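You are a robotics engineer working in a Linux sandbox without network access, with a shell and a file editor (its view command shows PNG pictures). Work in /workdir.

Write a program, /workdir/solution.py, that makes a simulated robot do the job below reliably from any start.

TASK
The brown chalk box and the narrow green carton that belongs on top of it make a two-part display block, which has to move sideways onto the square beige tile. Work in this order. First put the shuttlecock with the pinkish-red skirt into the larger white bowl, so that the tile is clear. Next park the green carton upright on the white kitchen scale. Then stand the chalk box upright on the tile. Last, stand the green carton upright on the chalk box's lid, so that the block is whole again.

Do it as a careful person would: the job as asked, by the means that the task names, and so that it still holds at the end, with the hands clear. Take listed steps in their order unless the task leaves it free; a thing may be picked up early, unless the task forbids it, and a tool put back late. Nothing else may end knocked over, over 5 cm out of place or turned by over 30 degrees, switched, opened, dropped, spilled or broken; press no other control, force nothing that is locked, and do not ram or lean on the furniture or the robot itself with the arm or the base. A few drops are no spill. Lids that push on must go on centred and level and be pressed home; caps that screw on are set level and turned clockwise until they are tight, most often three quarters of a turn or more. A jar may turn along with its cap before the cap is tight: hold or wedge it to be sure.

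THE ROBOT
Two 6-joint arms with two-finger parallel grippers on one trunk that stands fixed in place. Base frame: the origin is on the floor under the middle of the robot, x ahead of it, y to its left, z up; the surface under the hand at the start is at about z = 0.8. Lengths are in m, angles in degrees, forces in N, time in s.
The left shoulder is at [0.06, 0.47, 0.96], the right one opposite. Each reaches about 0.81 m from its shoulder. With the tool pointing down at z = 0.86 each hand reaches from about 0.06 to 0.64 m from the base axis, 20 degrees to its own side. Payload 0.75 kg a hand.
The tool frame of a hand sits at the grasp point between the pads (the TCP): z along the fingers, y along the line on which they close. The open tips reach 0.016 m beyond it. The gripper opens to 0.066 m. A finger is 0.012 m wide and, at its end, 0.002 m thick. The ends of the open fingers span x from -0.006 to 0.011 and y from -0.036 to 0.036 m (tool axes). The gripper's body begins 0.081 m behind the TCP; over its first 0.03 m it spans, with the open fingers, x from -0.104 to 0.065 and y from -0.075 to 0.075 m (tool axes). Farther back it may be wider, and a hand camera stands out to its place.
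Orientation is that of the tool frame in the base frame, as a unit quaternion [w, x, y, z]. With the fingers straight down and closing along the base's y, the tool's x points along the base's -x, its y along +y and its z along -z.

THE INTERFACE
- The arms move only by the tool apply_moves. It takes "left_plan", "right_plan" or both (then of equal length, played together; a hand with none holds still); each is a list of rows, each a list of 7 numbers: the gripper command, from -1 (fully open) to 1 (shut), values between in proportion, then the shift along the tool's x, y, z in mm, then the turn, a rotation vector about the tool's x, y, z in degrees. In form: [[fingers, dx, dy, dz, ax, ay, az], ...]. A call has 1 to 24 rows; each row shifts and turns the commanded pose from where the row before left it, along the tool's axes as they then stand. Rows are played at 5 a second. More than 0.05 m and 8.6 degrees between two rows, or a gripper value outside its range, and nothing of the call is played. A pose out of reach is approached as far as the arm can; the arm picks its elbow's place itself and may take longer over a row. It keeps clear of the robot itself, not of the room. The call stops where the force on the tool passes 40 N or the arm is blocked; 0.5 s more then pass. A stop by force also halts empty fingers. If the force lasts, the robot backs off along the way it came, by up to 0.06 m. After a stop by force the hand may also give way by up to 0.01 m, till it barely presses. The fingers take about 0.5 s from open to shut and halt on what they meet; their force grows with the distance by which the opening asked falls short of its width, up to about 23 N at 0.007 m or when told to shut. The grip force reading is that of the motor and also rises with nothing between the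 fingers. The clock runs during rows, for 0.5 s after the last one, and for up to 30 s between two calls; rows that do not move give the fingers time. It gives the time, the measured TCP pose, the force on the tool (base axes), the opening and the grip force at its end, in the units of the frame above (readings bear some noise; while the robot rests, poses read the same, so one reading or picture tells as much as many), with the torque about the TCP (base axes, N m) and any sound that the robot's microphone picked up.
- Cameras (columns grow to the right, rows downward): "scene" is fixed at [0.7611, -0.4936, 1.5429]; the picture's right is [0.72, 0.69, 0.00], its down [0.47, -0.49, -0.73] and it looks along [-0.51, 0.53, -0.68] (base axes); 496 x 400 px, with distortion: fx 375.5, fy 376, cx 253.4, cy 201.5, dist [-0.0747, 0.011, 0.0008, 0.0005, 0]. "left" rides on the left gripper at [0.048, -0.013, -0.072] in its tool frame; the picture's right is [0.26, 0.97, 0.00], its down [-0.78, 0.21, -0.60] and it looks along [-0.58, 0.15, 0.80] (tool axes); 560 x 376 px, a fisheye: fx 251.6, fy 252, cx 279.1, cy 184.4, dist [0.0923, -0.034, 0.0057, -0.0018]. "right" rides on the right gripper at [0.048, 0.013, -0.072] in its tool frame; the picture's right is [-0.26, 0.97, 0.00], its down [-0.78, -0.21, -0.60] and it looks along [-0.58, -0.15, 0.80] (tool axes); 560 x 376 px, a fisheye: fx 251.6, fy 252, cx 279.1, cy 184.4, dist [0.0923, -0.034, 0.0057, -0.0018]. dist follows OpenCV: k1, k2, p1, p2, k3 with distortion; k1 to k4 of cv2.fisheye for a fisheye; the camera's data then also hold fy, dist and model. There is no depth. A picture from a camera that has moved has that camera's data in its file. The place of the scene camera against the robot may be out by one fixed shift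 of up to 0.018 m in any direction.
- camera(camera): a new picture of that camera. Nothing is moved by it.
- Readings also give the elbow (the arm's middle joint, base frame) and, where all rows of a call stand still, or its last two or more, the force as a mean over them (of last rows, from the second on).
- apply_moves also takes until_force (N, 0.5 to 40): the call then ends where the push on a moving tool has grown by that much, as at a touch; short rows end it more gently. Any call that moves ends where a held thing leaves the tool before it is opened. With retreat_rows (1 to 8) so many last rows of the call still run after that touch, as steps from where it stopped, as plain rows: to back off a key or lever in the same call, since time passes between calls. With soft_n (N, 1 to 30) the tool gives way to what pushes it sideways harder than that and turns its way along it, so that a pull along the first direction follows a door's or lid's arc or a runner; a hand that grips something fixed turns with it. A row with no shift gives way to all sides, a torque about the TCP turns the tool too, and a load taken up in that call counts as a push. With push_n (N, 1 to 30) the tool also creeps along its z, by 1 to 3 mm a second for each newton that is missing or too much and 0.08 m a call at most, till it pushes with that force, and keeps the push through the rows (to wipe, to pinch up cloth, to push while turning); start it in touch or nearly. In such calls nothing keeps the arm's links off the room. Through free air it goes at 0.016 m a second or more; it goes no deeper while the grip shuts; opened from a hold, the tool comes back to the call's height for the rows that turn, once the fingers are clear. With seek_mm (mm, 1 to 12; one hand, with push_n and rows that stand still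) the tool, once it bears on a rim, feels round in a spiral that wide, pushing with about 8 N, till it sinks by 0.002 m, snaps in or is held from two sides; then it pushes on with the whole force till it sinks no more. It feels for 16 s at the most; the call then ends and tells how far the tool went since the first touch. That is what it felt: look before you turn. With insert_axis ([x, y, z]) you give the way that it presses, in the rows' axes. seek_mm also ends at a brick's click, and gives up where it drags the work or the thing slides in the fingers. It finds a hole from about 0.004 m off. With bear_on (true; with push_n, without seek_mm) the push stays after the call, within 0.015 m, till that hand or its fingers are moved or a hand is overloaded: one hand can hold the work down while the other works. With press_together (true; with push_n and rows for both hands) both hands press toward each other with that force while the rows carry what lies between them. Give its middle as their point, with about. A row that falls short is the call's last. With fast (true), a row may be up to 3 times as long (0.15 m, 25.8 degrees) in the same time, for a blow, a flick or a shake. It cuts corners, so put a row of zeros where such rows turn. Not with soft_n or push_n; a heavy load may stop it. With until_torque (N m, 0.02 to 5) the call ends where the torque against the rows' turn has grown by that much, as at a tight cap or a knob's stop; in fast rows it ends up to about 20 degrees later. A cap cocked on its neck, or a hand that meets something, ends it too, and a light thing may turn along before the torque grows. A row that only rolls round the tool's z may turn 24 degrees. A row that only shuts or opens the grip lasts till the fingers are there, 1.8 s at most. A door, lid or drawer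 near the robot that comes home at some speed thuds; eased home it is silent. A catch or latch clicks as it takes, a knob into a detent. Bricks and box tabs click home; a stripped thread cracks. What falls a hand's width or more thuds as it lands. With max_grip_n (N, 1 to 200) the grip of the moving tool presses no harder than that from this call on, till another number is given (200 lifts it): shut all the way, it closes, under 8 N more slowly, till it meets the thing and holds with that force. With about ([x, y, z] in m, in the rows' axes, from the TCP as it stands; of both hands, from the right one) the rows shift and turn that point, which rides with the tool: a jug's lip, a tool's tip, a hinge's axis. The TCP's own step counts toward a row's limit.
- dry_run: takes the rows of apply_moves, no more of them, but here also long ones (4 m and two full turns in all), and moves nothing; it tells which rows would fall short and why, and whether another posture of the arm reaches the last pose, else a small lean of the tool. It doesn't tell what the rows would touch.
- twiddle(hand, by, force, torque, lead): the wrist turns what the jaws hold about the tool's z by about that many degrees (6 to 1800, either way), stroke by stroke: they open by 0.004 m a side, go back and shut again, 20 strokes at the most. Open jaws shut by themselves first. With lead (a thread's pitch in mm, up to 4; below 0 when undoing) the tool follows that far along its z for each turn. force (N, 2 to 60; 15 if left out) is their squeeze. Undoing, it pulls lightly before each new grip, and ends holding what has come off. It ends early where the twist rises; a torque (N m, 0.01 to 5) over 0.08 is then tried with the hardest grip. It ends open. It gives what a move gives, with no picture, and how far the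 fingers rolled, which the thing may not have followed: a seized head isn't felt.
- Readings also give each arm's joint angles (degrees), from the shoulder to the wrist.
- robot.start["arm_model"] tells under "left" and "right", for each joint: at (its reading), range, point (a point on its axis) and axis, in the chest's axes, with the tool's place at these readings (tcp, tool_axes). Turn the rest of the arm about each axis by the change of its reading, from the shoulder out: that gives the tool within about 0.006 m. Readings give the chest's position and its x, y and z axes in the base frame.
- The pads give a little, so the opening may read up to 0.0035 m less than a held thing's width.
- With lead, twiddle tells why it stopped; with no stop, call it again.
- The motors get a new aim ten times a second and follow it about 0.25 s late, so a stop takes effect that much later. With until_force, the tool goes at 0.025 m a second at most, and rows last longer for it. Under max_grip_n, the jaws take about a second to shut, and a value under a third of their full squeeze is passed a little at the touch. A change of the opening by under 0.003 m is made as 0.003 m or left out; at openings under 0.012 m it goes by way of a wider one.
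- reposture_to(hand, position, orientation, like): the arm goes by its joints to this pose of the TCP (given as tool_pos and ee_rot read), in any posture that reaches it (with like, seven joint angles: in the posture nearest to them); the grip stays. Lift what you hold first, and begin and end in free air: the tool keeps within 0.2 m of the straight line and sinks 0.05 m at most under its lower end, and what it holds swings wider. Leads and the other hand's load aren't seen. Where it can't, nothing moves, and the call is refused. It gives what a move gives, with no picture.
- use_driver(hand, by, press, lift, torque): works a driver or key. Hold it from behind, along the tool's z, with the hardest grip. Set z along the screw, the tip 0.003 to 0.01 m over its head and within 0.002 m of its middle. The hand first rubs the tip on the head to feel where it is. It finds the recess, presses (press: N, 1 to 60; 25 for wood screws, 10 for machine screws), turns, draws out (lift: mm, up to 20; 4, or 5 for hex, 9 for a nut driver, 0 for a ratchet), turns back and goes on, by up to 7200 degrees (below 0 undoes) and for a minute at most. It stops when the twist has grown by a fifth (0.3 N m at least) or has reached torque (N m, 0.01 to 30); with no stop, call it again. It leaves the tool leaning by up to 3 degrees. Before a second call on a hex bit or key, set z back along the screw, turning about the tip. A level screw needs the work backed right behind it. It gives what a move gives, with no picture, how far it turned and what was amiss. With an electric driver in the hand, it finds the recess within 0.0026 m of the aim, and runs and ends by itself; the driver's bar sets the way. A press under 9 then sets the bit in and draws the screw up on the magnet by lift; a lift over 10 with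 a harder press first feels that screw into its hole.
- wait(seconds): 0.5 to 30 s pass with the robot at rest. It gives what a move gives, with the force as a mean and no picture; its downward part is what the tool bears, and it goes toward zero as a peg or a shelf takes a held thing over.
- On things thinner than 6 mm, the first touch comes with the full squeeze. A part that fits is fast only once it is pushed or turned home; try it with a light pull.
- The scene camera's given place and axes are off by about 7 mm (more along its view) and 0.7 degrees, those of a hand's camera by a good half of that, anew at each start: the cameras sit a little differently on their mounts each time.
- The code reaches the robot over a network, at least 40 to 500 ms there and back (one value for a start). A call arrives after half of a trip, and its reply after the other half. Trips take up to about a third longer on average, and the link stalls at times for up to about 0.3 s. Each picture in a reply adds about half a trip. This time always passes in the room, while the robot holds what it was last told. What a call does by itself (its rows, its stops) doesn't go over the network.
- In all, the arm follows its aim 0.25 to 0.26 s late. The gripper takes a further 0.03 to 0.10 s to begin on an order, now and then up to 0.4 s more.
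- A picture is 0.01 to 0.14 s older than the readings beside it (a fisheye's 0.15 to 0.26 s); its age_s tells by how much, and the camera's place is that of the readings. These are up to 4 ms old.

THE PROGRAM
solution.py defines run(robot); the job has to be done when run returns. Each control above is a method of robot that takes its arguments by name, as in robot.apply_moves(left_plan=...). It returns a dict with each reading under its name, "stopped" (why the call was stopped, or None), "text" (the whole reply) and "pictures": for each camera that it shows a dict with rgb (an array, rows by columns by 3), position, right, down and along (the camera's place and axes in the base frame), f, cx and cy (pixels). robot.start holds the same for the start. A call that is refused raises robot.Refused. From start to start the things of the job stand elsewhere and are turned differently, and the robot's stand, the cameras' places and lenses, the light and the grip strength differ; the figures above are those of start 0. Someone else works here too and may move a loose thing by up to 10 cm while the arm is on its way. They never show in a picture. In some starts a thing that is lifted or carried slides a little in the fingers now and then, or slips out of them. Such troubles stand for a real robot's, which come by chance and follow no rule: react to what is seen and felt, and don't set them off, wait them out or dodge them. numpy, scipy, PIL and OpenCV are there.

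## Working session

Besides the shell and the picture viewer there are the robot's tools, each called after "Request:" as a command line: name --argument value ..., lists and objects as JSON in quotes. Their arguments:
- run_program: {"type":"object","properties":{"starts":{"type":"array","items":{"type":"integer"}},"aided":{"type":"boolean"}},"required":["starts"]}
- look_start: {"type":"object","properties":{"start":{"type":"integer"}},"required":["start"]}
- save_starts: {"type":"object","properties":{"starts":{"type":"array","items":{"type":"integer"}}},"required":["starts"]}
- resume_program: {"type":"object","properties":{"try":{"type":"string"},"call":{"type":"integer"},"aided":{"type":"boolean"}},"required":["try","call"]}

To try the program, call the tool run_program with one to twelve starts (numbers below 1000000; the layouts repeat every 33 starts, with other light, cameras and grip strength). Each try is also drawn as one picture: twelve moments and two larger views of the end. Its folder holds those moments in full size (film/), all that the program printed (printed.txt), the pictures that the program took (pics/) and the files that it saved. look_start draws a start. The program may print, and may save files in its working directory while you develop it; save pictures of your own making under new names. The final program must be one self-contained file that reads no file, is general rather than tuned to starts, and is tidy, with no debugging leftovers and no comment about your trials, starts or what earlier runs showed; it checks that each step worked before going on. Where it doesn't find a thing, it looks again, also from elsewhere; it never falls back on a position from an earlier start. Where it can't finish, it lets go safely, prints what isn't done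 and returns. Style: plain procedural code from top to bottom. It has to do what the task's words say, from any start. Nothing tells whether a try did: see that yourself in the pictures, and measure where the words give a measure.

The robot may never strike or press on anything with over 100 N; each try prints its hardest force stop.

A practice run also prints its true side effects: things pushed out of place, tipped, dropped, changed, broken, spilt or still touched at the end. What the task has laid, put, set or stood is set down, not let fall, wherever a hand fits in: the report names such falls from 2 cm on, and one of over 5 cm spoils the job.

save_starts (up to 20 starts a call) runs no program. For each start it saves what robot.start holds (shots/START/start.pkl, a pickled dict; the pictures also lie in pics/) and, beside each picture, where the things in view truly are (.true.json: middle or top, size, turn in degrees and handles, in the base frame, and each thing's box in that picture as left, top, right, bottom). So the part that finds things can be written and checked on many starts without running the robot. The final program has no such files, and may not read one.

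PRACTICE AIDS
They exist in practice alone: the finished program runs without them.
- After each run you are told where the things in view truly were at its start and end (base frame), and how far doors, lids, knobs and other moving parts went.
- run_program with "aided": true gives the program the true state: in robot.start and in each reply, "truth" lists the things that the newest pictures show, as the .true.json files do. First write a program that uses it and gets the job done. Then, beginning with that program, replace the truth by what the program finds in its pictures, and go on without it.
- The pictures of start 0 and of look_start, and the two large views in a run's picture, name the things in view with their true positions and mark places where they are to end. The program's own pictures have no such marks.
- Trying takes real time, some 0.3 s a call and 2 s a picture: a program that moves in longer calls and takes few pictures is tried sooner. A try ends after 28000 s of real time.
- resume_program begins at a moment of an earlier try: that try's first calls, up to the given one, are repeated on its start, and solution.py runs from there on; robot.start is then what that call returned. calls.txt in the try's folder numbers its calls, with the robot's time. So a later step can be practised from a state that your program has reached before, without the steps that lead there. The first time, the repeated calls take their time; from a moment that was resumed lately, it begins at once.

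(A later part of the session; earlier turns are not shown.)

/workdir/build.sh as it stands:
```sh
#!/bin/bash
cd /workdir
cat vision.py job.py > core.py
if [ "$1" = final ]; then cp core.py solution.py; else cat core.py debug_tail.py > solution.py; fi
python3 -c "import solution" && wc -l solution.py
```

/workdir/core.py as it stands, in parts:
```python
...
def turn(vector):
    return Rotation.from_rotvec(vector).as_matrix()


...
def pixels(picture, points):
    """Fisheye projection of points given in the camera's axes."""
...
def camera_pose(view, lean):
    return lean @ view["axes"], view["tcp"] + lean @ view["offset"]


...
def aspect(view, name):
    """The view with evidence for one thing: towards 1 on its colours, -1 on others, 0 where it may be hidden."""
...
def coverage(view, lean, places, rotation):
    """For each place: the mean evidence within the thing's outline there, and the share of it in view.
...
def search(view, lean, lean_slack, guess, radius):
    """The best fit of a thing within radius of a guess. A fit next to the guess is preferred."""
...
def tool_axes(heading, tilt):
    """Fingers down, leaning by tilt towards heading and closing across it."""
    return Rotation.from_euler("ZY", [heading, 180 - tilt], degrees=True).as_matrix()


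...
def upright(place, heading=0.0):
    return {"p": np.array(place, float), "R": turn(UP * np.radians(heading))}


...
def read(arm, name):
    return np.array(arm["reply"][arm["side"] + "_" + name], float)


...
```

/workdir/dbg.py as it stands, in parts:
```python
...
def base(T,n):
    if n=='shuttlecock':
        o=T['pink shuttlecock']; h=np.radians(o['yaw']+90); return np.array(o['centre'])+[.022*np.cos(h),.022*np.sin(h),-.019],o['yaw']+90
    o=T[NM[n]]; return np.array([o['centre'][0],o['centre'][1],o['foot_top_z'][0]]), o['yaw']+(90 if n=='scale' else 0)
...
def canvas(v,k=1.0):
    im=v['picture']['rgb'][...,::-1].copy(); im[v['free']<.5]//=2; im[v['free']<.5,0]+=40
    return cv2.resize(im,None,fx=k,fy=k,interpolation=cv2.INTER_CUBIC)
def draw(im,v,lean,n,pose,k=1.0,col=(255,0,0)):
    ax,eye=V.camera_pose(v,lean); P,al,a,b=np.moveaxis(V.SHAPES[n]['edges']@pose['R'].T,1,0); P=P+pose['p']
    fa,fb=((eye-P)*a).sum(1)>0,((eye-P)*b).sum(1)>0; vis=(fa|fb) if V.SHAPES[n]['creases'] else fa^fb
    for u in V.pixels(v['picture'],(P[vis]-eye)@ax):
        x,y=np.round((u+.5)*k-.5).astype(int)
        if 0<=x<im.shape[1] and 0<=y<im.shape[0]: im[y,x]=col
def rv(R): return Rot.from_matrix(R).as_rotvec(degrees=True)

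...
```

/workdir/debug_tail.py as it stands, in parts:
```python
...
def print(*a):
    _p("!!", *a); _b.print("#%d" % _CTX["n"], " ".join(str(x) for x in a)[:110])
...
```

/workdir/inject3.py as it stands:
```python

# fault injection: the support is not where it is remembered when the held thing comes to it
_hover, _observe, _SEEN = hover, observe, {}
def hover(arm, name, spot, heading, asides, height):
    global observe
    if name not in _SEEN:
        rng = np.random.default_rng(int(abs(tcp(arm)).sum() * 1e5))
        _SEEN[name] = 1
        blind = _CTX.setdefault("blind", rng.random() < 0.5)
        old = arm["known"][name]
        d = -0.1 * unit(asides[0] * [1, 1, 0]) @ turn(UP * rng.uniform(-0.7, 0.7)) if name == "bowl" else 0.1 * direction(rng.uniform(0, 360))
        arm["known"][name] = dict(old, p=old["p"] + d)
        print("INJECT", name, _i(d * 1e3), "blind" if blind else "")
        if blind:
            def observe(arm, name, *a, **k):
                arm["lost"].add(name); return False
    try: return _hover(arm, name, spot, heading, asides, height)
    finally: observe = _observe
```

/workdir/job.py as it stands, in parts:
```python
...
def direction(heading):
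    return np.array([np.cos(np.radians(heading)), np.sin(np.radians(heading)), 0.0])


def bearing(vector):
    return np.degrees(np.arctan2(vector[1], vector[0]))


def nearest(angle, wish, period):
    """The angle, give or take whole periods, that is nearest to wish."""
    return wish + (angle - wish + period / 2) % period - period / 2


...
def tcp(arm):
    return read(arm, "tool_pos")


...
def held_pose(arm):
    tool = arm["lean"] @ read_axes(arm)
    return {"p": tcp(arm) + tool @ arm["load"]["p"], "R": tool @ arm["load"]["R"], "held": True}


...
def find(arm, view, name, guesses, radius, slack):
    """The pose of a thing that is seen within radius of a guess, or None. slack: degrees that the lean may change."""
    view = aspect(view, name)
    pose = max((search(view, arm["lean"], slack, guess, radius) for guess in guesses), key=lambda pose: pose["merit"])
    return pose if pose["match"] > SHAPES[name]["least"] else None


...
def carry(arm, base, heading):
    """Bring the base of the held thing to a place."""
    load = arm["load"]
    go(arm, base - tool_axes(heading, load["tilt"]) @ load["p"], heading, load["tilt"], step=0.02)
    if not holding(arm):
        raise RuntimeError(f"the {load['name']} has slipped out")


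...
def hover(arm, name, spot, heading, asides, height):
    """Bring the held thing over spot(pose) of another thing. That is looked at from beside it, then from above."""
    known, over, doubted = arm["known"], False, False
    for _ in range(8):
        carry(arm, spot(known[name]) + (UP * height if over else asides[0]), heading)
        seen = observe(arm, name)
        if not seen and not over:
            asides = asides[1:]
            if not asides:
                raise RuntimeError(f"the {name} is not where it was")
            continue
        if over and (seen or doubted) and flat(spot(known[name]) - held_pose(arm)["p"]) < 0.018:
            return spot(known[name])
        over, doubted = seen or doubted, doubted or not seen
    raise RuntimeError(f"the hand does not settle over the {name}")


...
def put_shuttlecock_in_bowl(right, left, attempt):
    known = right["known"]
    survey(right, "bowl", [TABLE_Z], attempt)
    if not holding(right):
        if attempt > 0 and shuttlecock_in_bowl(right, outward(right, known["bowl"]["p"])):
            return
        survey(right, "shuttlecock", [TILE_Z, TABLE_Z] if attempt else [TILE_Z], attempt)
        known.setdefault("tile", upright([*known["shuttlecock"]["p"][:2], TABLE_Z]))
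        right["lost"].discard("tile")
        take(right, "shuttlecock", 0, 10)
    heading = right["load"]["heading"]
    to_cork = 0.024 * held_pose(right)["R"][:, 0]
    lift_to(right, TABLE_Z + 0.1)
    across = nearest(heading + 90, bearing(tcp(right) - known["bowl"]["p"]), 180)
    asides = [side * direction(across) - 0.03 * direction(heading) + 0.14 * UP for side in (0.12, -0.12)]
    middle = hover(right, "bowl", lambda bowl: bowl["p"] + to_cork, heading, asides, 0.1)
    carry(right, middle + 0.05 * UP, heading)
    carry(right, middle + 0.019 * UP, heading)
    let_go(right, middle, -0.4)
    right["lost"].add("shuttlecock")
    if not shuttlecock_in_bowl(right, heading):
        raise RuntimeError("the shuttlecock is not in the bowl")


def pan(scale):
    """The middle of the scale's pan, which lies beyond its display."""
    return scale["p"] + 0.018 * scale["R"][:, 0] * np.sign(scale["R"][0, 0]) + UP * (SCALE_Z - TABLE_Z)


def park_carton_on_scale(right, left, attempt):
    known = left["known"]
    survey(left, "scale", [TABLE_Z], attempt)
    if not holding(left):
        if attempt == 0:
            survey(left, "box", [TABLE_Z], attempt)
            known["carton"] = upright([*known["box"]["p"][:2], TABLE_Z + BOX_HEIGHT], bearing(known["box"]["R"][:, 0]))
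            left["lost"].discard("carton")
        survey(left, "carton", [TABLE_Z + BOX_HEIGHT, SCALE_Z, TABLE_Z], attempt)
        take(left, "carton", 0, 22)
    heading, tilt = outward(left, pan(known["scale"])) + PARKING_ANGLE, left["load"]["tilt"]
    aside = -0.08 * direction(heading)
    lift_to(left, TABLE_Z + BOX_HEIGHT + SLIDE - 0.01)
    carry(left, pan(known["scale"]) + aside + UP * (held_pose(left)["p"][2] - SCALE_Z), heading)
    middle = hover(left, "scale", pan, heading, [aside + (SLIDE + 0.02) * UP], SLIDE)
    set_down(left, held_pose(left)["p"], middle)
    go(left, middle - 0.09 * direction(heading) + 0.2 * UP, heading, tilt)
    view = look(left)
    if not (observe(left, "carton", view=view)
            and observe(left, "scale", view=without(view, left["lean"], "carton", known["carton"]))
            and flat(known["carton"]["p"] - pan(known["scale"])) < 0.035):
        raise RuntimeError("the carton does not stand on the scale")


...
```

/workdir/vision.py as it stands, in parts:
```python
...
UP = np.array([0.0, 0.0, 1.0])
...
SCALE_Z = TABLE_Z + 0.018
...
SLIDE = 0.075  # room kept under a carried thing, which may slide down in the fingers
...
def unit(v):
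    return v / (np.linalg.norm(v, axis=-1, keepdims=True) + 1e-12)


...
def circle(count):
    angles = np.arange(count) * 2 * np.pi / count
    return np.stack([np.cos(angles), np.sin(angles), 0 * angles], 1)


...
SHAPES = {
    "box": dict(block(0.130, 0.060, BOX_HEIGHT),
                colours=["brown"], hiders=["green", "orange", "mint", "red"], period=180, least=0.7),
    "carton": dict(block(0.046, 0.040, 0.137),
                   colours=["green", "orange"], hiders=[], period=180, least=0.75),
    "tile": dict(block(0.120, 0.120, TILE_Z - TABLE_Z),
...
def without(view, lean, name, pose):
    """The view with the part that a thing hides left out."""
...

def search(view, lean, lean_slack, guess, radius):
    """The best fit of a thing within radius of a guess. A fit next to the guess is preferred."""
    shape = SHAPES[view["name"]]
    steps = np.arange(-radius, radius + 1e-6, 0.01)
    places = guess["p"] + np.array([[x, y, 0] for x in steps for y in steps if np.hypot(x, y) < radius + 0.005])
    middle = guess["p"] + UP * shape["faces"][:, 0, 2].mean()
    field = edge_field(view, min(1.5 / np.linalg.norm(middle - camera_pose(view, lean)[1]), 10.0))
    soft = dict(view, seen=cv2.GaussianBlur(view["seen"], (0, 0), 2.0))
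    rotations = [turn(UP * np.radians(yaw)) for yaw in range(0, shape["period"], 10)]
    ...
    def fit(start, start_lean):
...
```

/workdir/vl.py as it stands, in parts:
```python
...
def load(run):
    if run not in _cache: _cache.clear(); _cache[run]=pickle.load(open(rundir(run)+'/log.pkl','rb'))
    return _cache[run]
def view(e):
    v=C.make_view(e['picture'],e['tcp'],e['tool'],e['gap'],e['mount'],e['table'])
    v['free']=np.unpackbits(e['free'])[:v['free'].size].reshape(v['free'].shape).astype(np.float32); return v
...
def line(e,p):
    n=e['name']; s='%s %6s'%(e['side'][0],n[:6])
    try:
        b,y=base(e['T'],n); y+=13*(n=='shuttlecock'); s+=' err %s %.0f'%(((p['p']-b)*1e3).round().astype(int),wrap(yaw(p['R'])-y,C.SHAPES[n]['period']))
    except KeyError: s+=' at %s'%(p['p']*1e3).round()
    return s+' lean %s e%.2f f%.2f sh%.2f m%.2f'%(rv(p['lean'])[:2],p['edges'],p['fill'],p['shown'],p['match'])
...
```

View /workdir/v/a.png

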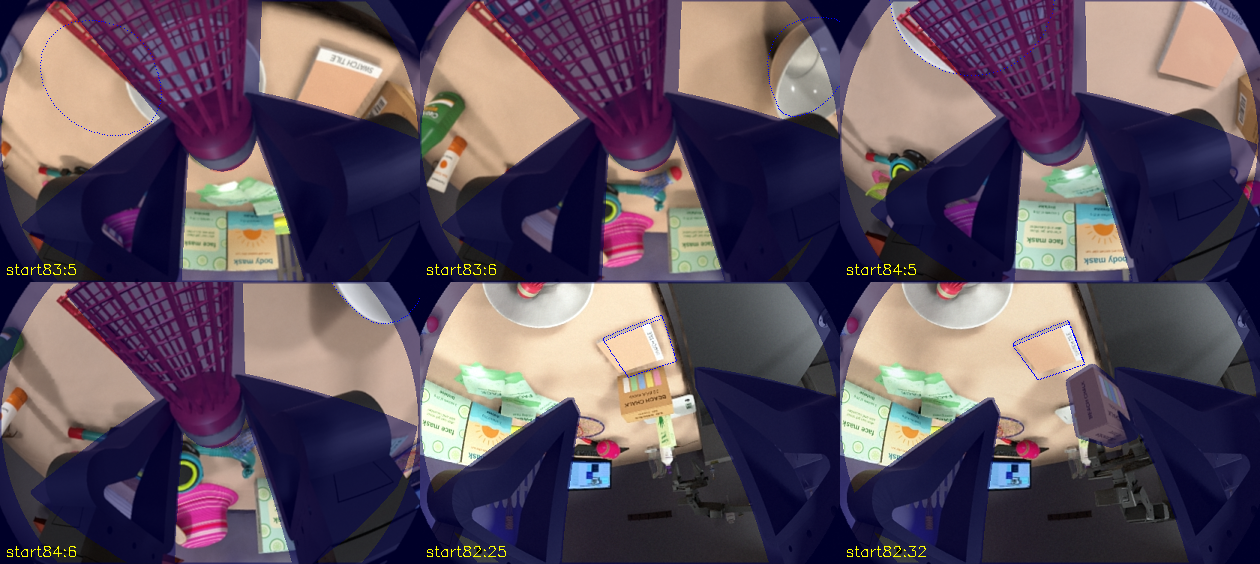

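```bash
cd /workdir && cat > asides.py <<'EOF'
import numpy as np, itertools, core as C
from vl import load, view
def study(run, idx, name, tcp_above, tilt, heights, acrosses, alongs, need):
    e=load(run)[idx]; v=C.aspect(view(e),name); tool=C.tool_axes(0,tilt)
    v['axes']=tool@e['mount'][0]; v['offset']=tool@e['mount'][1]
    disc=np.array([[x,y,0] for x in np.arange(-.1,.101,.02) for y in np.arange(-.1,.101,.02) if np.hypot(x,y)<.105])
    res={}
    for k in itertools.product(alongs,acrosses,heights):
        v['tcp']=np.array([k[0],k[1],k[2]])+tcp_above
        res[k]=C.coverage(v,np.eye(3),disc,np.eye(3))[1]
    one=sorted(res,key=lambda k:-(np.minimum(res[k],need)/need).mean())
    for k in one[:5]+[k for k in one if k[1]*one[0][1]<0][:3]: print(name,k,'ok %.2f'%(res[k]>need).mean(),'min %.2f'%res[k].min(),'mid %.2f'%res[k][len(disc)//2])
    pairs=sorted(itertools.combinations(res,2),key=lambda ab:-np.maximum(res[ab[0]],res[ab[1]]).min())
    for a,b in pairs[:4]: print('  pair',a,b,'min %.2f'%np.maximum(res[a],res[b]).min())
    return res
r=study('017_start84',5,'bowl',np.array([0.024,0,0.023]),10,(0.14,0.2,0.26),(-0.2,-0.16,-0.12,-0.08,0.08,0.12,0.16,0.2),(-0.09,-0.06,-0.03,0.0,0.03),0.35)
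for h in (0.14,0.2,0.26):
  for al in (-0.06,-0.03,0.0):
    for s in (0.08,0.12,0.16): print(h,al,s,'min %.2f'%np.maximum(r[al,s,h],r[al,-s,h]).min(),'mid %.2f %.2f'%(r[al,s,h][44],r[al,-s,h][44]),end=' | ')
    print()
EOF
python3 asides.py; grep -n "FIND 2[45]" -B3 runs/017_start82/log.txt | cut -c1-150; python3 - <<'EOF'
import numpy as np, core as C
from vl import *
e=load('017_start82')[25]; v=C.aspect(view(e),'tile'); print('lean in',rv(e['lean']),'guess',e['guess']['p'],e['slack'])
b,y=base(e['T'],'tile')
for l in (e['lean'],C.turn(np.radians([0.4,5.4,0])),np.eye(3)):
    print(line(e,C.search(v,l,2.0,C.upright(b,y),0.02)))
EOF
```

```text
bowl (-0.03, 0.2, 0.14) ok 1.00 min 0.38 mid 1.00
bowl (-0.09, -0.16, 0.2) ok 0.97 min 0.31 mid 1.00
bowl (-0.06, 0.2, 0.2) ok 0.97 min 0.26 mid 1.00
bowl (-0.09, -0.16, 0.26) ok 0.97 min 0.26 mid 1.00
bowl (-0.09, -0.2, 0.26) ok 0.96 min 0.25 mid 1.00
bowl (-0.09, -0.16, 0.2) ok 0.97 min 0.31 mid 1.00
bowl (-0.09, -0.16, 0.26) ok 0.97 min 0.26 mid 1.00
bowl (-0.09, -0.2, 0.26) ok 0.96 min 0.25 mid 1.00
  pair (-0.09, -0.2, 0.26) (-0.09, 0.2, 0.14) min 0.66
  pair (-0.09, -0.2, 0.26) (-0.06, 0.2, 0.14) min 0.61
  pair (-0.09, -0.16, 0.26) (-0.06, 0.2, 0.14) min 0.61
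  pair (-0.06, -0.12, 0.26) (-0.06, 0.2, 0.14) min 0.60
0.14 -0.06 0.08 min 0.16 mid 0.33 0.72 | 0.14 -0.06 0.12 min 0.23 mid 0.61 0.93 | 0.14 -0.06 0.16 min 0.32 mid 0.89 0.90 | 
0.14 -0.03 0.08 min 0.08 mid 0.35 0.62 | 0.14 -0.03 0.12 min 0.13 mid 0.71 0.74 | 0.14 -0.03 0.16 min 0.21 mid 0.99 0.67 | 
0.14 0.0 0.08 min 0.00 mid 0.35 0.44 | 0.14 0.0 0.12 min 0.05 mid 0.67 0.50 | 0.14 0.0 0.16 min 0.18 mid 0.92 0.44 | 
0.2 -0.06 0.08 min 0.11 mid 0.18 0.72 | 0.2 -0.06 0.12 min 0.18 mid 0.45 0.90 | 0.2 -0.06 0.16 min 0.22 mid 0.80 0.89 | 
0.2 -0.03 0.08 min 0.00 mid 0.11 0.50 | 0.2 -0.03 0.12 min 0.07 mid 0.42 0.68 | 0.2 -0.03 0.16 min 0.09 mid 0.77 0.66 | 
0.2 0.0 0.08 min 0.00 mid 0.10 0.33 | 0.2 0.0 0.12 min 0.00 mid 0.37 0.45 | 0.2 0.0 0.16 min 0.06 mid 0.69 0.43 | 
0.26 -0.06 0.08 min 0.05 mid 0.00 0.57 | 0.26 -0.06 0.12 min 0.09 mid 0.19 0.86 | 0.26 -0.06 0.16 min 0.15 mid 0.48 0.84 | 
0.26 -0.03 0.08 min 0.00 mid 0.00 0.43 | 0.26 -0.03 0.12 min 0.00 mid 0.13 0.58 | 0.26 -0.03 0.16 min 0.00 mid 0.44 0.60 | 
0.26 0.0 0.08 min 0.00 mid 0.00 0.25 | 0.26 0.0 0.12 min 0.00 mid 0.11 0.33 | 0.26 0.0 0.16 min 0.00 mid 0.39 0.34 | 
172- mv l #167 [-12 45 105] -> [306 388 1003] F [3 -1 -9] g66.1 J [127 25 72 -77] N0 
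173- mv l #168 [-19 42 16] -> [288 429 1021] F [3 -1 -9] g66.1 J [126 25 80 -85] N0 
174-FIND 23 l r0.12 lean [ 4.1 -0.9] carton [325 340 821] 18/0 e1.00 f0.72 sh1.00 m1.32 err [4 -4 3] -0 
175:FIND 24 l r0.12 lean [2.2 0.1] scale [299 336 804] -179/0 e0.94 f0.74 sh0.68 m1.26 err [-1 -14 4] 1 
176- mv r #170 [0 0 40] -> [317 -263 1012] F [2 2 -8] g65.5 J [114 -9 66 27] N0 
177- mv r #171 [-88 9 58] -> [233 -253 1076] F [7 10 4] g65.5 J [123 15 64 -44] N0 
178:FIND 25 r r0.12 lean [-4.6  6.1] tile [264 -57 800] 89/0 e0.67 f0.79 sh1.00 m0.99 err [-34 -38 0] 0 
lean in [0.8 6.3 0.1] guess [ 0.3 -0.   0.8] 2.0
r   tile err [20  2 -5] 1 lean [-1.1  0.6] e0.73 f0.78 sh1.00 m1.05
r   tile err [24  0 -4] 1 lean [-1.3 -0. ] e0.70 f0.78 sh1.00 m1.02
r   tile err [22  2 -3] 2 lean [-1.   0.1] e0.68 f0.78 sh1.00 m1.00
```

```bash
cd /workdir && python3 - <<'EOF'
import numpy as np, core as C
from vl import *
ims=[]
for i in (25,32,34):
    e=load('017_start82')[i]; v=C.aspect(view(e),'tile')
    b,y=base(e['T'],'tile')
    best=None
    for lx in range(-6,7,2):
      for ly in range(-2,9,2):
        l=C.turn(np.radians([lx,ly,0]))
        # keep the image position: shift the guess
        p=C.search(v,l,0.5,C.upright(b,y),0.05)
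        if best is None or p['edges']>best['edges']: best=p
    print(i,line(e,best), rv(best['lean']), best['strain'], 'tcp',e['tcp'], 'age',e['picture'].get('age_s'))
    im=canvas(v,3); draw(im,v,best['lean'],'tile',best,3); 
    ax,eye=C.camera_pose(v,best['lean']); c=np.int32(C.pixels(v['picture'],(best['p']-eye)@ax)*3)
    ims.append(im[max(c[1]-190,0):max(c[1]-190,0)+380,c[0]-210:c[0]+210])
cv2.imwrite('v/a.png',np.hstack(ims))
EOF
```

```text
25 r   tile err [-4 14  0] -1 lean [3.  5.8] e0.99 f0.77 sh1.00 m1.31 [ 3.   5.8 -0. ] 4.835810690453298 tcp [ 0.2 -0.3  1.1] age 0.19
32 r   tile err [-7 11 -5] -1 lean [2.1 6.5] e0.97 f0.86 sh1.00 m1.29 [2.1 6.5 0. ] 1.9302042237194554 tcp [ 0.2 -0.3  1.1] age 0.194
34 r   tile err [ 5 11 -3] 1 lean [0.6 3.6] e0.97 f0.74 sh1.00 m1.29 [0.6 3.6 0. ] 1.4483139076811713 tcp [ 0.2 -0.2  1.1] age 0.2
```

View /workdir/v/a.png

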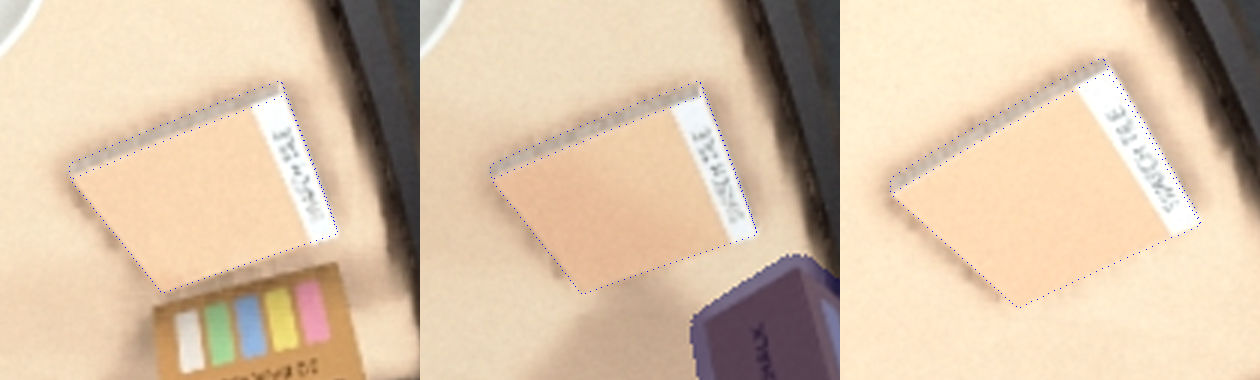

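```bash
cd /workdir && nproc; free -g | head -2; cat st.py; cat dbg.py | head -40; ls runs | wc -l; du -sh runs
```

```text
2
               total        used        free      shared  buff/cache   available
Mem:               3           0           3           0           0           3
"""st.py [RE=1] runs... : statistics of fits per thing; lists the doubtful ones"""
from vl import *
from multiprocessing import Pool
def one(run):
    out=[]
    for i,e in enumerate(load(run)):
        if os.environ.get('ONLY') and e['name'] not in os.environ['ONLY']: continue
        p=replay(e) if os.environ.get('RE') else e['pose']
        try: b,y=base(e['T'],e['name']); err=np.linalg.norm((p['p']-b)[:2])
        except KeyError: err=1
        out.append((e['name']+('*' if e['guess'].get('held') else ''),err,p['match'],f"{run}:{i} r{e['radius']} "+line(e,p)))
    return out
if __name__=='__main__':
    runs=[os.path.basename(d) for a in sys.argv[1:] for d in sorted(glob.glob(f'/workdir/runs/{a}*')) if os.path.exists(d+'/log.pkl')]
    R=sum(Pool(2).map(one,runs),[])
    for n in sorted({r[0] for r in R}):
        good=[r for r in R if r[0]==n and r[1]<0.045]; bad=[r for r in R if r[0]==n and r[1]>=0.045]; least=C.SHAPES[n.strip('*')]['least']
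        print(n,len(good),'true m',np.percentile([r[2] for r in good],[0,10,50]).round(2).tolist(),'false',sorted([round(r[2],2) for r in bad])[::-1][:6],'least',least)
        for r in [r for r in good if r[2]<least+0.1]+[r for r in bad if r[2]>least-0.1]: print('    ',r[3])
from geo import *
import vision as V, time
np.set_printoptions(precision=1,suppress=True,linewidth=220)
NM={'box':'chalk box','carton':'gel carton','tile':'swatch tile','scale':'kitchen scale','bowl':'mixing bowl'}
def base(T,n):
    if n=='shuttlecock':
        o=T['pink shuttlecock']; h=np.radians(o['yaw']+90); return np.array(o['centre'])+[.022*np.cos(h),.022*np.sin(h),-.019],o['yaw']+90
    o=T[NM[n]]; return np.array([o['centre'][0],o['centre'][1],o['foot_top_z'][0]]), o['yaw']+(90 if n=='scale' else 0)
def yaw(R): return np.degrees(np.arctan2(R[1,0],R[0,0]))
def wrap(a,p): return (a+p/2)%p-p/2
def mount_of(p,read,cam):
    ax=Rof(read[cam+'_ee_rot']).T@camR(p)
    pl=V.find_mount(p,ax,np.array(V.CAMERA_ON_HAND[cam])); return (ax,pl),1
def view_of(p,read,cam,mount,table):
    return V.make_view(p,np.array(read[cam+'_tool_pos']),Rof(read[cam+'_ee_rot']),read[cam+'_finger_gap'],mount,table)
def canvas(v,k=1.0):
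    im=v['picture']['rgb'][...,::-1].copy(); im[v['free']<.5]//=2; im[v['free']<.5,0]+=40
    return cv2.resize(im,None,fx=k,fy=k,interpolation=cv2.INTER_CUBIC)
def draw(im,v,lean,n,pose,k=1.0,col=(255,0,0)):
    ax,eye=V.camera_pose(v,lean); P,al,a,b=np.moveaxis(V.SHAPES[n]['edges']@pose['R'].T,1,0); P=P+pose['p']
    fa,fb=((eye-P)*a).sum(1)>0,((eye-P)*b).sum(1)>0; vis=(fa|fb) if V.SHAPES[n]['creases'] else fa^fb
    for u in V.pixels(v['picture'],(P[vis]-eye)@ax):
        x,y=np.round((u+.5)*k-.5).astype(int)
        if 0<=x<im.shape[1] and 0<=y<im.shape[0]: im[y,x]=col
def rv(R): return Rot.from_matrix(R).as_rotvec(degrees=True)

def rep(tag,n,pose,lean,b,y,t=0):
    print(tag,'%6s err'%n[:6],(pose['p']-b)*1e3,'yaw %.1f'%wrap(yaw(pose['R'])-y,V.SHAPES[n]['period']),'lean',rv(lean)[:2],'e %.2f f %.2f sh %.2f sc %.2f t %.1f'%(pose['edges'],pose['fill'],pose['shown'],pose['score'],t))
76
2.9G	runs
```

```bash
cd /workdir && cat > var.py <<'EOF'
"""var.py names runs... : compare variants of the search on logged pictures with disturbed priors"""
import os; os.environ['OMP_NUM_THREADS']=os.environ['OPENBLAS_NUM_THREADS']='1'
from vl import *
from multiprocessing import Pool
import types, json
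cv2.setNumThreads(1)
SRC=open('vision.py').read()
def variant(*subs):
    s=SRC
    for a,b in subs: assert s.count(a)==1,a; s=s.replace(a,b)
    m=types.ModuleType('v'); exec(s,m.__dict__); return m
exec(open('variants.py').read())
def one(run):
    out=[]; rng=np.random.default_rng(1)
    for i,e in enumerate(load(run)):
        if e['name'] not in sys.argv[1] or rng.random()>float(os.environ.get('P',1)): continue
        try: b,y=base(e['T'],e['name'])
        except KeyError: continue
        v=C.aspect(view(e),e['name'])
        for rep in range(int(os.environ.get('N',1))):
            lean=C.turn(np.radians([*rng.normal(0,0.75*e['slack'],2),0]))@e['lean'] if rep or os.environ.get('DIS') else e['lean']
            g=dict(e['guess'],p=e['guess']['p']+[*rng.normal(0,0.1*e['radius'],2),0]) if rep or os.environ.get('DIS') else e['guess']
            r=[]
            for m in VARS.values():
                t=time.time(); p=m.search(v,lean,e['slack'],g,e['radius']); r.append((p['edges'],p['match'],np.linalg.norm((p['p']-b)[:2]),time.time()-t))
            out.append((e['name']+'*'*bool(e['guess'].get('held')),f'{run}:{i}',np.array(r)))
    return out
if __name__=='__main__':
    runs=[os.path.basename(d) for a in sys.argv[2:] for d in sorted(glob.glob(f'/workdir/runs/{a}*')) if os.path.exists(d+'/log.pkl')]
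    R=sum(Pool(2).map(one,runs,1),[]); pickle.dump(R,open('var.pkl','wb'))
    for n in sorted({r[0] for r in R}):
        A=np.array([r[2] for r in R if r[0]==n]); best=A[:,:,0].max(1,keepdims=True); ok=A[:,:,1].max(1)>C.SHAPES[n.strip('*')]['least']; A,best=A[ok],best[ok]
        print(n,len(A))
        for k,name in enumerate(VARS): print('   %-10s edges %.3f  worse>0.1: %d  rejected %d  err med %.1f p95 %.1f >25mm %d  t %.2f'%(name,A[:,k,0].mean(),(A[:,k,0]<best[:,0]-0.1).sum(),(A[:,k,1]<C.SHAPES[n.strip('*')]['least']).sum(),1e3*np.median(A[:,k,2]),1e3*np.percentile(A[:,k,2],95),(A[:,k,2]>0.025).sum(),A[:,k,3].mean()))
EOF
cat > variants.py <<'EOF'
old='''    stiffness = np.array([np.radians(lean_slack)] * 3 + [0.03, 0.03, lift, tilt, tilt, 0.3]) ** -2
    for reach in (12, 12, 8, 8, 5, 5, 3, 3, 2):
'''
def staged(seq): return (old,'''    for reach, share in %s:
        stiffness = np.array([np.radians(lean_slack * share)] * 3 + [0.03, 0.03, lift, tilt, tilt, 0.3]) ** -2
'''%(seq,))
VARS={'now':variant(),
 'staged':variant(staged([(12,.25),(12,.25),(8,.25),(8,.5),(5,1),(5,1),(3,1),(3,1),(2,1)])),
 'leans':variant(('''    return max(fits, key=lambda pose: pose["merit"])
''','''    best = max(fits, key=lambda pose: pose["merit"])
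    fits += [fit(dict(best, p=best["p"] + 0.012 * way), lean) for way in circle(4) @ best["R"].T]
    return max(fits, key=lambda pose: pose["merit"])
''')),
}
EOF
time N=3 python3 var.py tile 014 015 017
```

```text
tile 239
   now        edges 0.945  worse>0.1: 13  rejected 3  err med 8.2 p95 38.0 >25mm 33  t 0.36
   staged     edges 0.945  worse>0.1: 14  rejected 4  err med 8.1 p95 37.8 >25mm 33  t 0.36
   leans      edges 0.957  worse>0.1: 1  rejected 0  err med 8.1 p95 28.1 >25mm 27  t 0.41
real	2m25.452s
user	4m38.080s
sys	0m0.458s
```

```bash
cd /workdir && cat > variants.py <<'EOF'
END='''    return max(fits, key=lambda pose: pose["merit"])
'''
def tail(s): return (END,'''    best = max(fits, key=lambda pose: pose["merit"])
'''+s+END)
VARS={'now':variant(),
 'prior':variant(tail('''    fits += [fit(dict(best, p=best["p"] + 0.012 * way), lean) for way in circle(4) @ best["R"].T]
''')),
 'own':variant(tail('''    fits += [fit(dict(best, p=best["p"] + 0.012 * way), best["lean"]) for way in circle(4) @ best["R"].T]
''')),
}
EOF
time DIS=1 P=0.6 timeout 570 python3 var.py tile,box,carton 015
```

```text
box 55
   now        edges 0.861  worse>0.1: 0  rejected 0  err med 6.3 p95 23.6 >25mm 1  t 0.72
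   prior      edges 0.862  worse>0.1: 0  rejected 0  err med 6.3 p95 23.6 >25mm 1  t 0.78
   own        edges 0.862  worse>0.1: 0  rejected 0  err med 6.3 p95 24.0 >25mm 1  t 0.79
box* 9
   now        edges 0.793  worse>0.1: 0  rejected 0  err med 14.8 p95 39.7 >25mm 3  t 0.36
   prior      edges 0.794  worse>0.1: 0  rejected 0  err med 15.0 p95 39.7 >25mm 3  t 0.40
   own        edges 0.794  worse>0.1: 0  rejected 0  err med 14.8 p95 39.7 >25mm 3  t 0.40
carton 64
   now        edges 0.957  worse>0.1: 0  rejected 0  err med 4.5 p95 9.9 >25mm 0  t 0.40
   prior      edges 0.957  worse>0.1: 0  rejected 0  err med 4.5 p95 9.9 >25mm 0  t 0.45
   own        edges 0.958  worse>0.1: 0  rejected 0  err med 4.5 p95 9.7 >25mm 0  t 0.45
carton* 16
   now        edges 0.821  worse>0.1: 0  rejected 0  err med 7.7 p95 26.4 >25mm 1  t 0.27
   prior      edges 0.823  worse>0.1: 0  rejected 0  err med 8.3 p95 26.4 >25mm 1  t 0.32
   own        edges 0.823  worse>0.1: 0  rejected 0  err med 8.3 p95 26.4 >25mm 1  t 0.32
tile 32
   now        edges 0.970  worse>0.1: 0  rejected 0  err med 6.2 p95 23.0 >25mm 2  t 0.35
   prior      edges 0.970  worse>0.1: 0  rejected 0  err med 6.2 p95 23.0 >25mm 2  t 0.40
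   own        edges 0.970  worse>0.1: 0  rejected 0  err med 6.2 p95 23.0 >25mm 2  t 0.39
real	2m24.372s
user	4m38.431s
sys	0m2.020s
```

```bash
cd /workdir && python3 - <<'EOF'
s=open('asides.py').read()
exec(s[:s.index("r=study")])
r=study('017_start83',19,'scale',np.array([0.0,0,0.1]),24,(0.095,0.17,0.22),(-0.2,-0.15,-0.1,-0.05,0.0,0.05,0.1,0.15,0.2),(-0.12,-0.08,-0.04,0.0,0.04),0.35)
for k in [(-0.08,0.0,0.095),(-0.08,0.1,0.17),(-0.08,0.15,0.17),(-0.04,0.15,0.17),(-0.08,-0.15,0.17),(-0.08,0.1,0.095),(-0.08,0.05,0.095)]: print(k,np.percentile(r[k],[0,10,50]).round(2).tolist(), np.maximum(r[k],r[-0.08,0.0,0.095]).min().round(2))
r=study('017_start84',5,'bowl',np.array([0.024,0,0.023]),10,(0.14,0.22),(-0.16,0.13),(-0.09,-0.06),0.35)
EOF
time N=3 timeout 500 python3 var.py tile 014 017
```

```text
scale (-0.08, -0.2, 0.095) ok 1.00 min 0.44 mid 0.93
scale (-0.08, -0.2, 0.17) ok 1.00 min 0.45 mid 0.92
scale (-0.08, -0.2, 0.22) ok 1.00 min 0.41 mid 0.88
scale (-0.04, -0.2, 0.095) ok 1.00 min 0.45 mid 0.91
scale (-0.04, -0.2, 0.17) ok 1.00 min 0.38 mid 0.85
scale (-0.12, 0.15, 0.095) ok 0.98 min 0.34 mid 0.81
scale (-0.12, 0.2, 0.095) ok 0.97 min 0.32 mid 0.81
scale (-0.12, 0.2, 0.17) ok 0.89 min 0.25 mid 0.65
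  pair (-0.12, -0.2, 0.095) (-0.12, 0.15, 0.095) min 0.64
  pair (-0.12, -0.2, 0.095) (-0.12, 0.1, 0.17) min 0.58
  pair (-0.12, 0.05, 0.17) (-0.08, -0.2, 0.095) min 0.57
  pair (-0.12, 0.1, 0.095) (-0.08, -0.2, 0.095) min 0.57
(-0.08, 0.0, 0.095) [0.04, 0.16, 0.26] 0.04
(-0.08, 0.1, 0.17) [0.09, 0.16, 0.33] 0.16
(-0.08, 0.15, 0.17) [0.09, 0.18, 0.41] 0.16
(-0.04, 0.15, 0.17) [0.0, 0.04, 0.27] 0.16
(-0.08, -0.15, 0.17) [0.23, 0.32, 0.6] 0.27
(-0.08, 0.1, 0.095) [0.16, 0.23, 0.42] 0.18
(-0.08, 0.05, 0.095) [0.1, 0.18, 0.29] 0.13
bowl (-0.09, -0.16, 0.22) ok 0.97 min 0.31 mid 1.00
bowl (-0.09, -0.16, 0.14) ok 0.89 min 0.18 mid 0.90
bowl (-0.06, -0.16, 0.14) ok 0.83 min 0.11 mid 0.90
bowl (-0.06, -0.16, 0.22) ok 0.85 min 0.11 mid 0.87
bowl (-0.06, 0.13, 0.14) ok 0.67 min 0.06 mid 0.66
bowl (-0.06, 0.13, 0.14) ok 0.67 min 0.06 mid 0.66
bowl (-0.09, 0.13, 0.14) ok 0.55 min 0.04 mid 0.56
bowl (-0.06, 0.13, 0.22) ok 0.49 min 0.00 mid 0.45
  pair (-0.09, -0.16, 0.22) (-0.09, 0.13, 0.14) min 0.42
  pair (-0.09, -0.16, 0.22) (-0.06, 0.13, 0.14) min 0.41
  pair (-0.09, -0.16, 0.14) (-0.09, -0.16, 0.22) min 0.31
  pair (-0.09, -0.16, 0.22) (-0.09, 0.13, 0.22) min 0.31
tile 116
   now        edges 0.943  worse>0.1: 6  rejected 1  err med 8.3 p95 38.1 >25mm 11  t 0.37
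   prior      edges 0.956  worse>0.1: 0  rejected 0  err med 8.3 p95 20.8 >25mm 6  t 0.42
   own        edges 0.952  worse>0.1: 2  rejected 0  err med 8.3 p95 35.4 >25mm 8  t 0.42
real	1m17.871s
user	2m28.150s
sys	0m0.316s
```

```bash
cd /workdir && python3 - <<'EOF'
v = open('vision.py').read(); j = open('job.py').read()
def sub(s, old, new):
    assert s.count(old) == 1, (s.count(old), old)
    return s.replace(old, new)
v = sub(v, '''    return max(fits, key=lambda pose: pose["merit"])
''', '''    best = fittest(fits)
    fits += [fit(dict(best, p=best["p"] + 0.012 * way), lean) for way in circle(4) @ best["R"].T]
    return fittest(fits)
''')
v = v.replace('max(fits, key=lambda pose: pose["merit"])', 'fittest(fits)')
v = sub(v, 'def search(', '''def fittest(poses):
    return max(poses, key=lambda pose: pose["merit"])


def search(''')
j = sub(j, '''    view = aspect(view, name)
    pose = max((search(view, arm["lean"], slack, guess, radius) for guess in guesses), key=lambda pose: pose["merit"])
''', '''    if name == "tile":
        view = without(view, arm["lean"], "bowl", arm["known"]["bowl"])
    view = aspect(view, name)
    pose = fittest(search(view, arm["lean"], slack, guess, radius) for guess in guesses)
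''')
j = sub(j, '''    """Bring the held thing over spot(pose) of another thing. That is looked at from beside it, then from above."""
    known, over, doubted = arm["known"], False, False
    for _ in range(8):
        carry(arm, spot(known[name]) + (UP * height if over else asides[0]), heading)
''', '''    """Bring the held thing over spot(pose) of another thing, and give that spot.

    The load hides much of what is under it, so the first look is from one of the asides (ahead, left, up).
    """
    known, over, doubted = arm["known"], False, False
    for _ in range(8):
        carry(arm, spot(known[name]) + (UP * height if over else turn(UP * np.radians(heading)) @ asides[0]), heading)
''')
j = sub(j, '''    across = nearest(heading + 90, bearing(tcp(right) - known["bowl"]["p"]), 180)
    asides = [side * direction(across) - 0.03 * direction(heading) + 0.14 * UP for side in (0.12, -0.12)]
''', '''    asides = [(-0.05, 0.13, 0.14), (-0.09, -0.16, 0.22)]
''')
j = sub(j, '''    aside = -0.08 * direction(heading)
''', '')
j = sub(j, '''carry(left, pan(known["scale"]) + aside + UP * (held_pose(left)["p"][2] - SCALE_Z), heading)''',
 '''carry(left, pan(known["scale"]) - 0.08 * direction(heading) + UP * (held_pose(left)["p"][2] - SCALE_Z), heading)''')
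j = sub(j, '[aside + (SLIDE + 0.02) * UP]', '[(-0.08, 0, SLIDE + 0.02)]')
open('vision.py','w').write(v); open('job.py','w').write(j)
s = open('inject3.py').read()
s = s.replace('rng.random() < 0.5', 'False').replace('d = -0.1 * unit(asides[0] * [1, 1, 0]) @ turn(UP * rng.uniform(-0.7, 0.7))', 'd = 0.1 * direction(heading - 90 + rng.uniform(-70, 70))')
s += '''
def stand_box_on_tile(*a): pass
def stand_carton_on_box(*a): pass
'''
open('inject3.py','w').write(s)
EOF
./build.sh; awk 'length > 120 {print FILENAME": "FNR": "length}' vision.py job.py; cat inject3.py >> solution.py; python3 -c "import solution"
```

```text
974 solution.py
```

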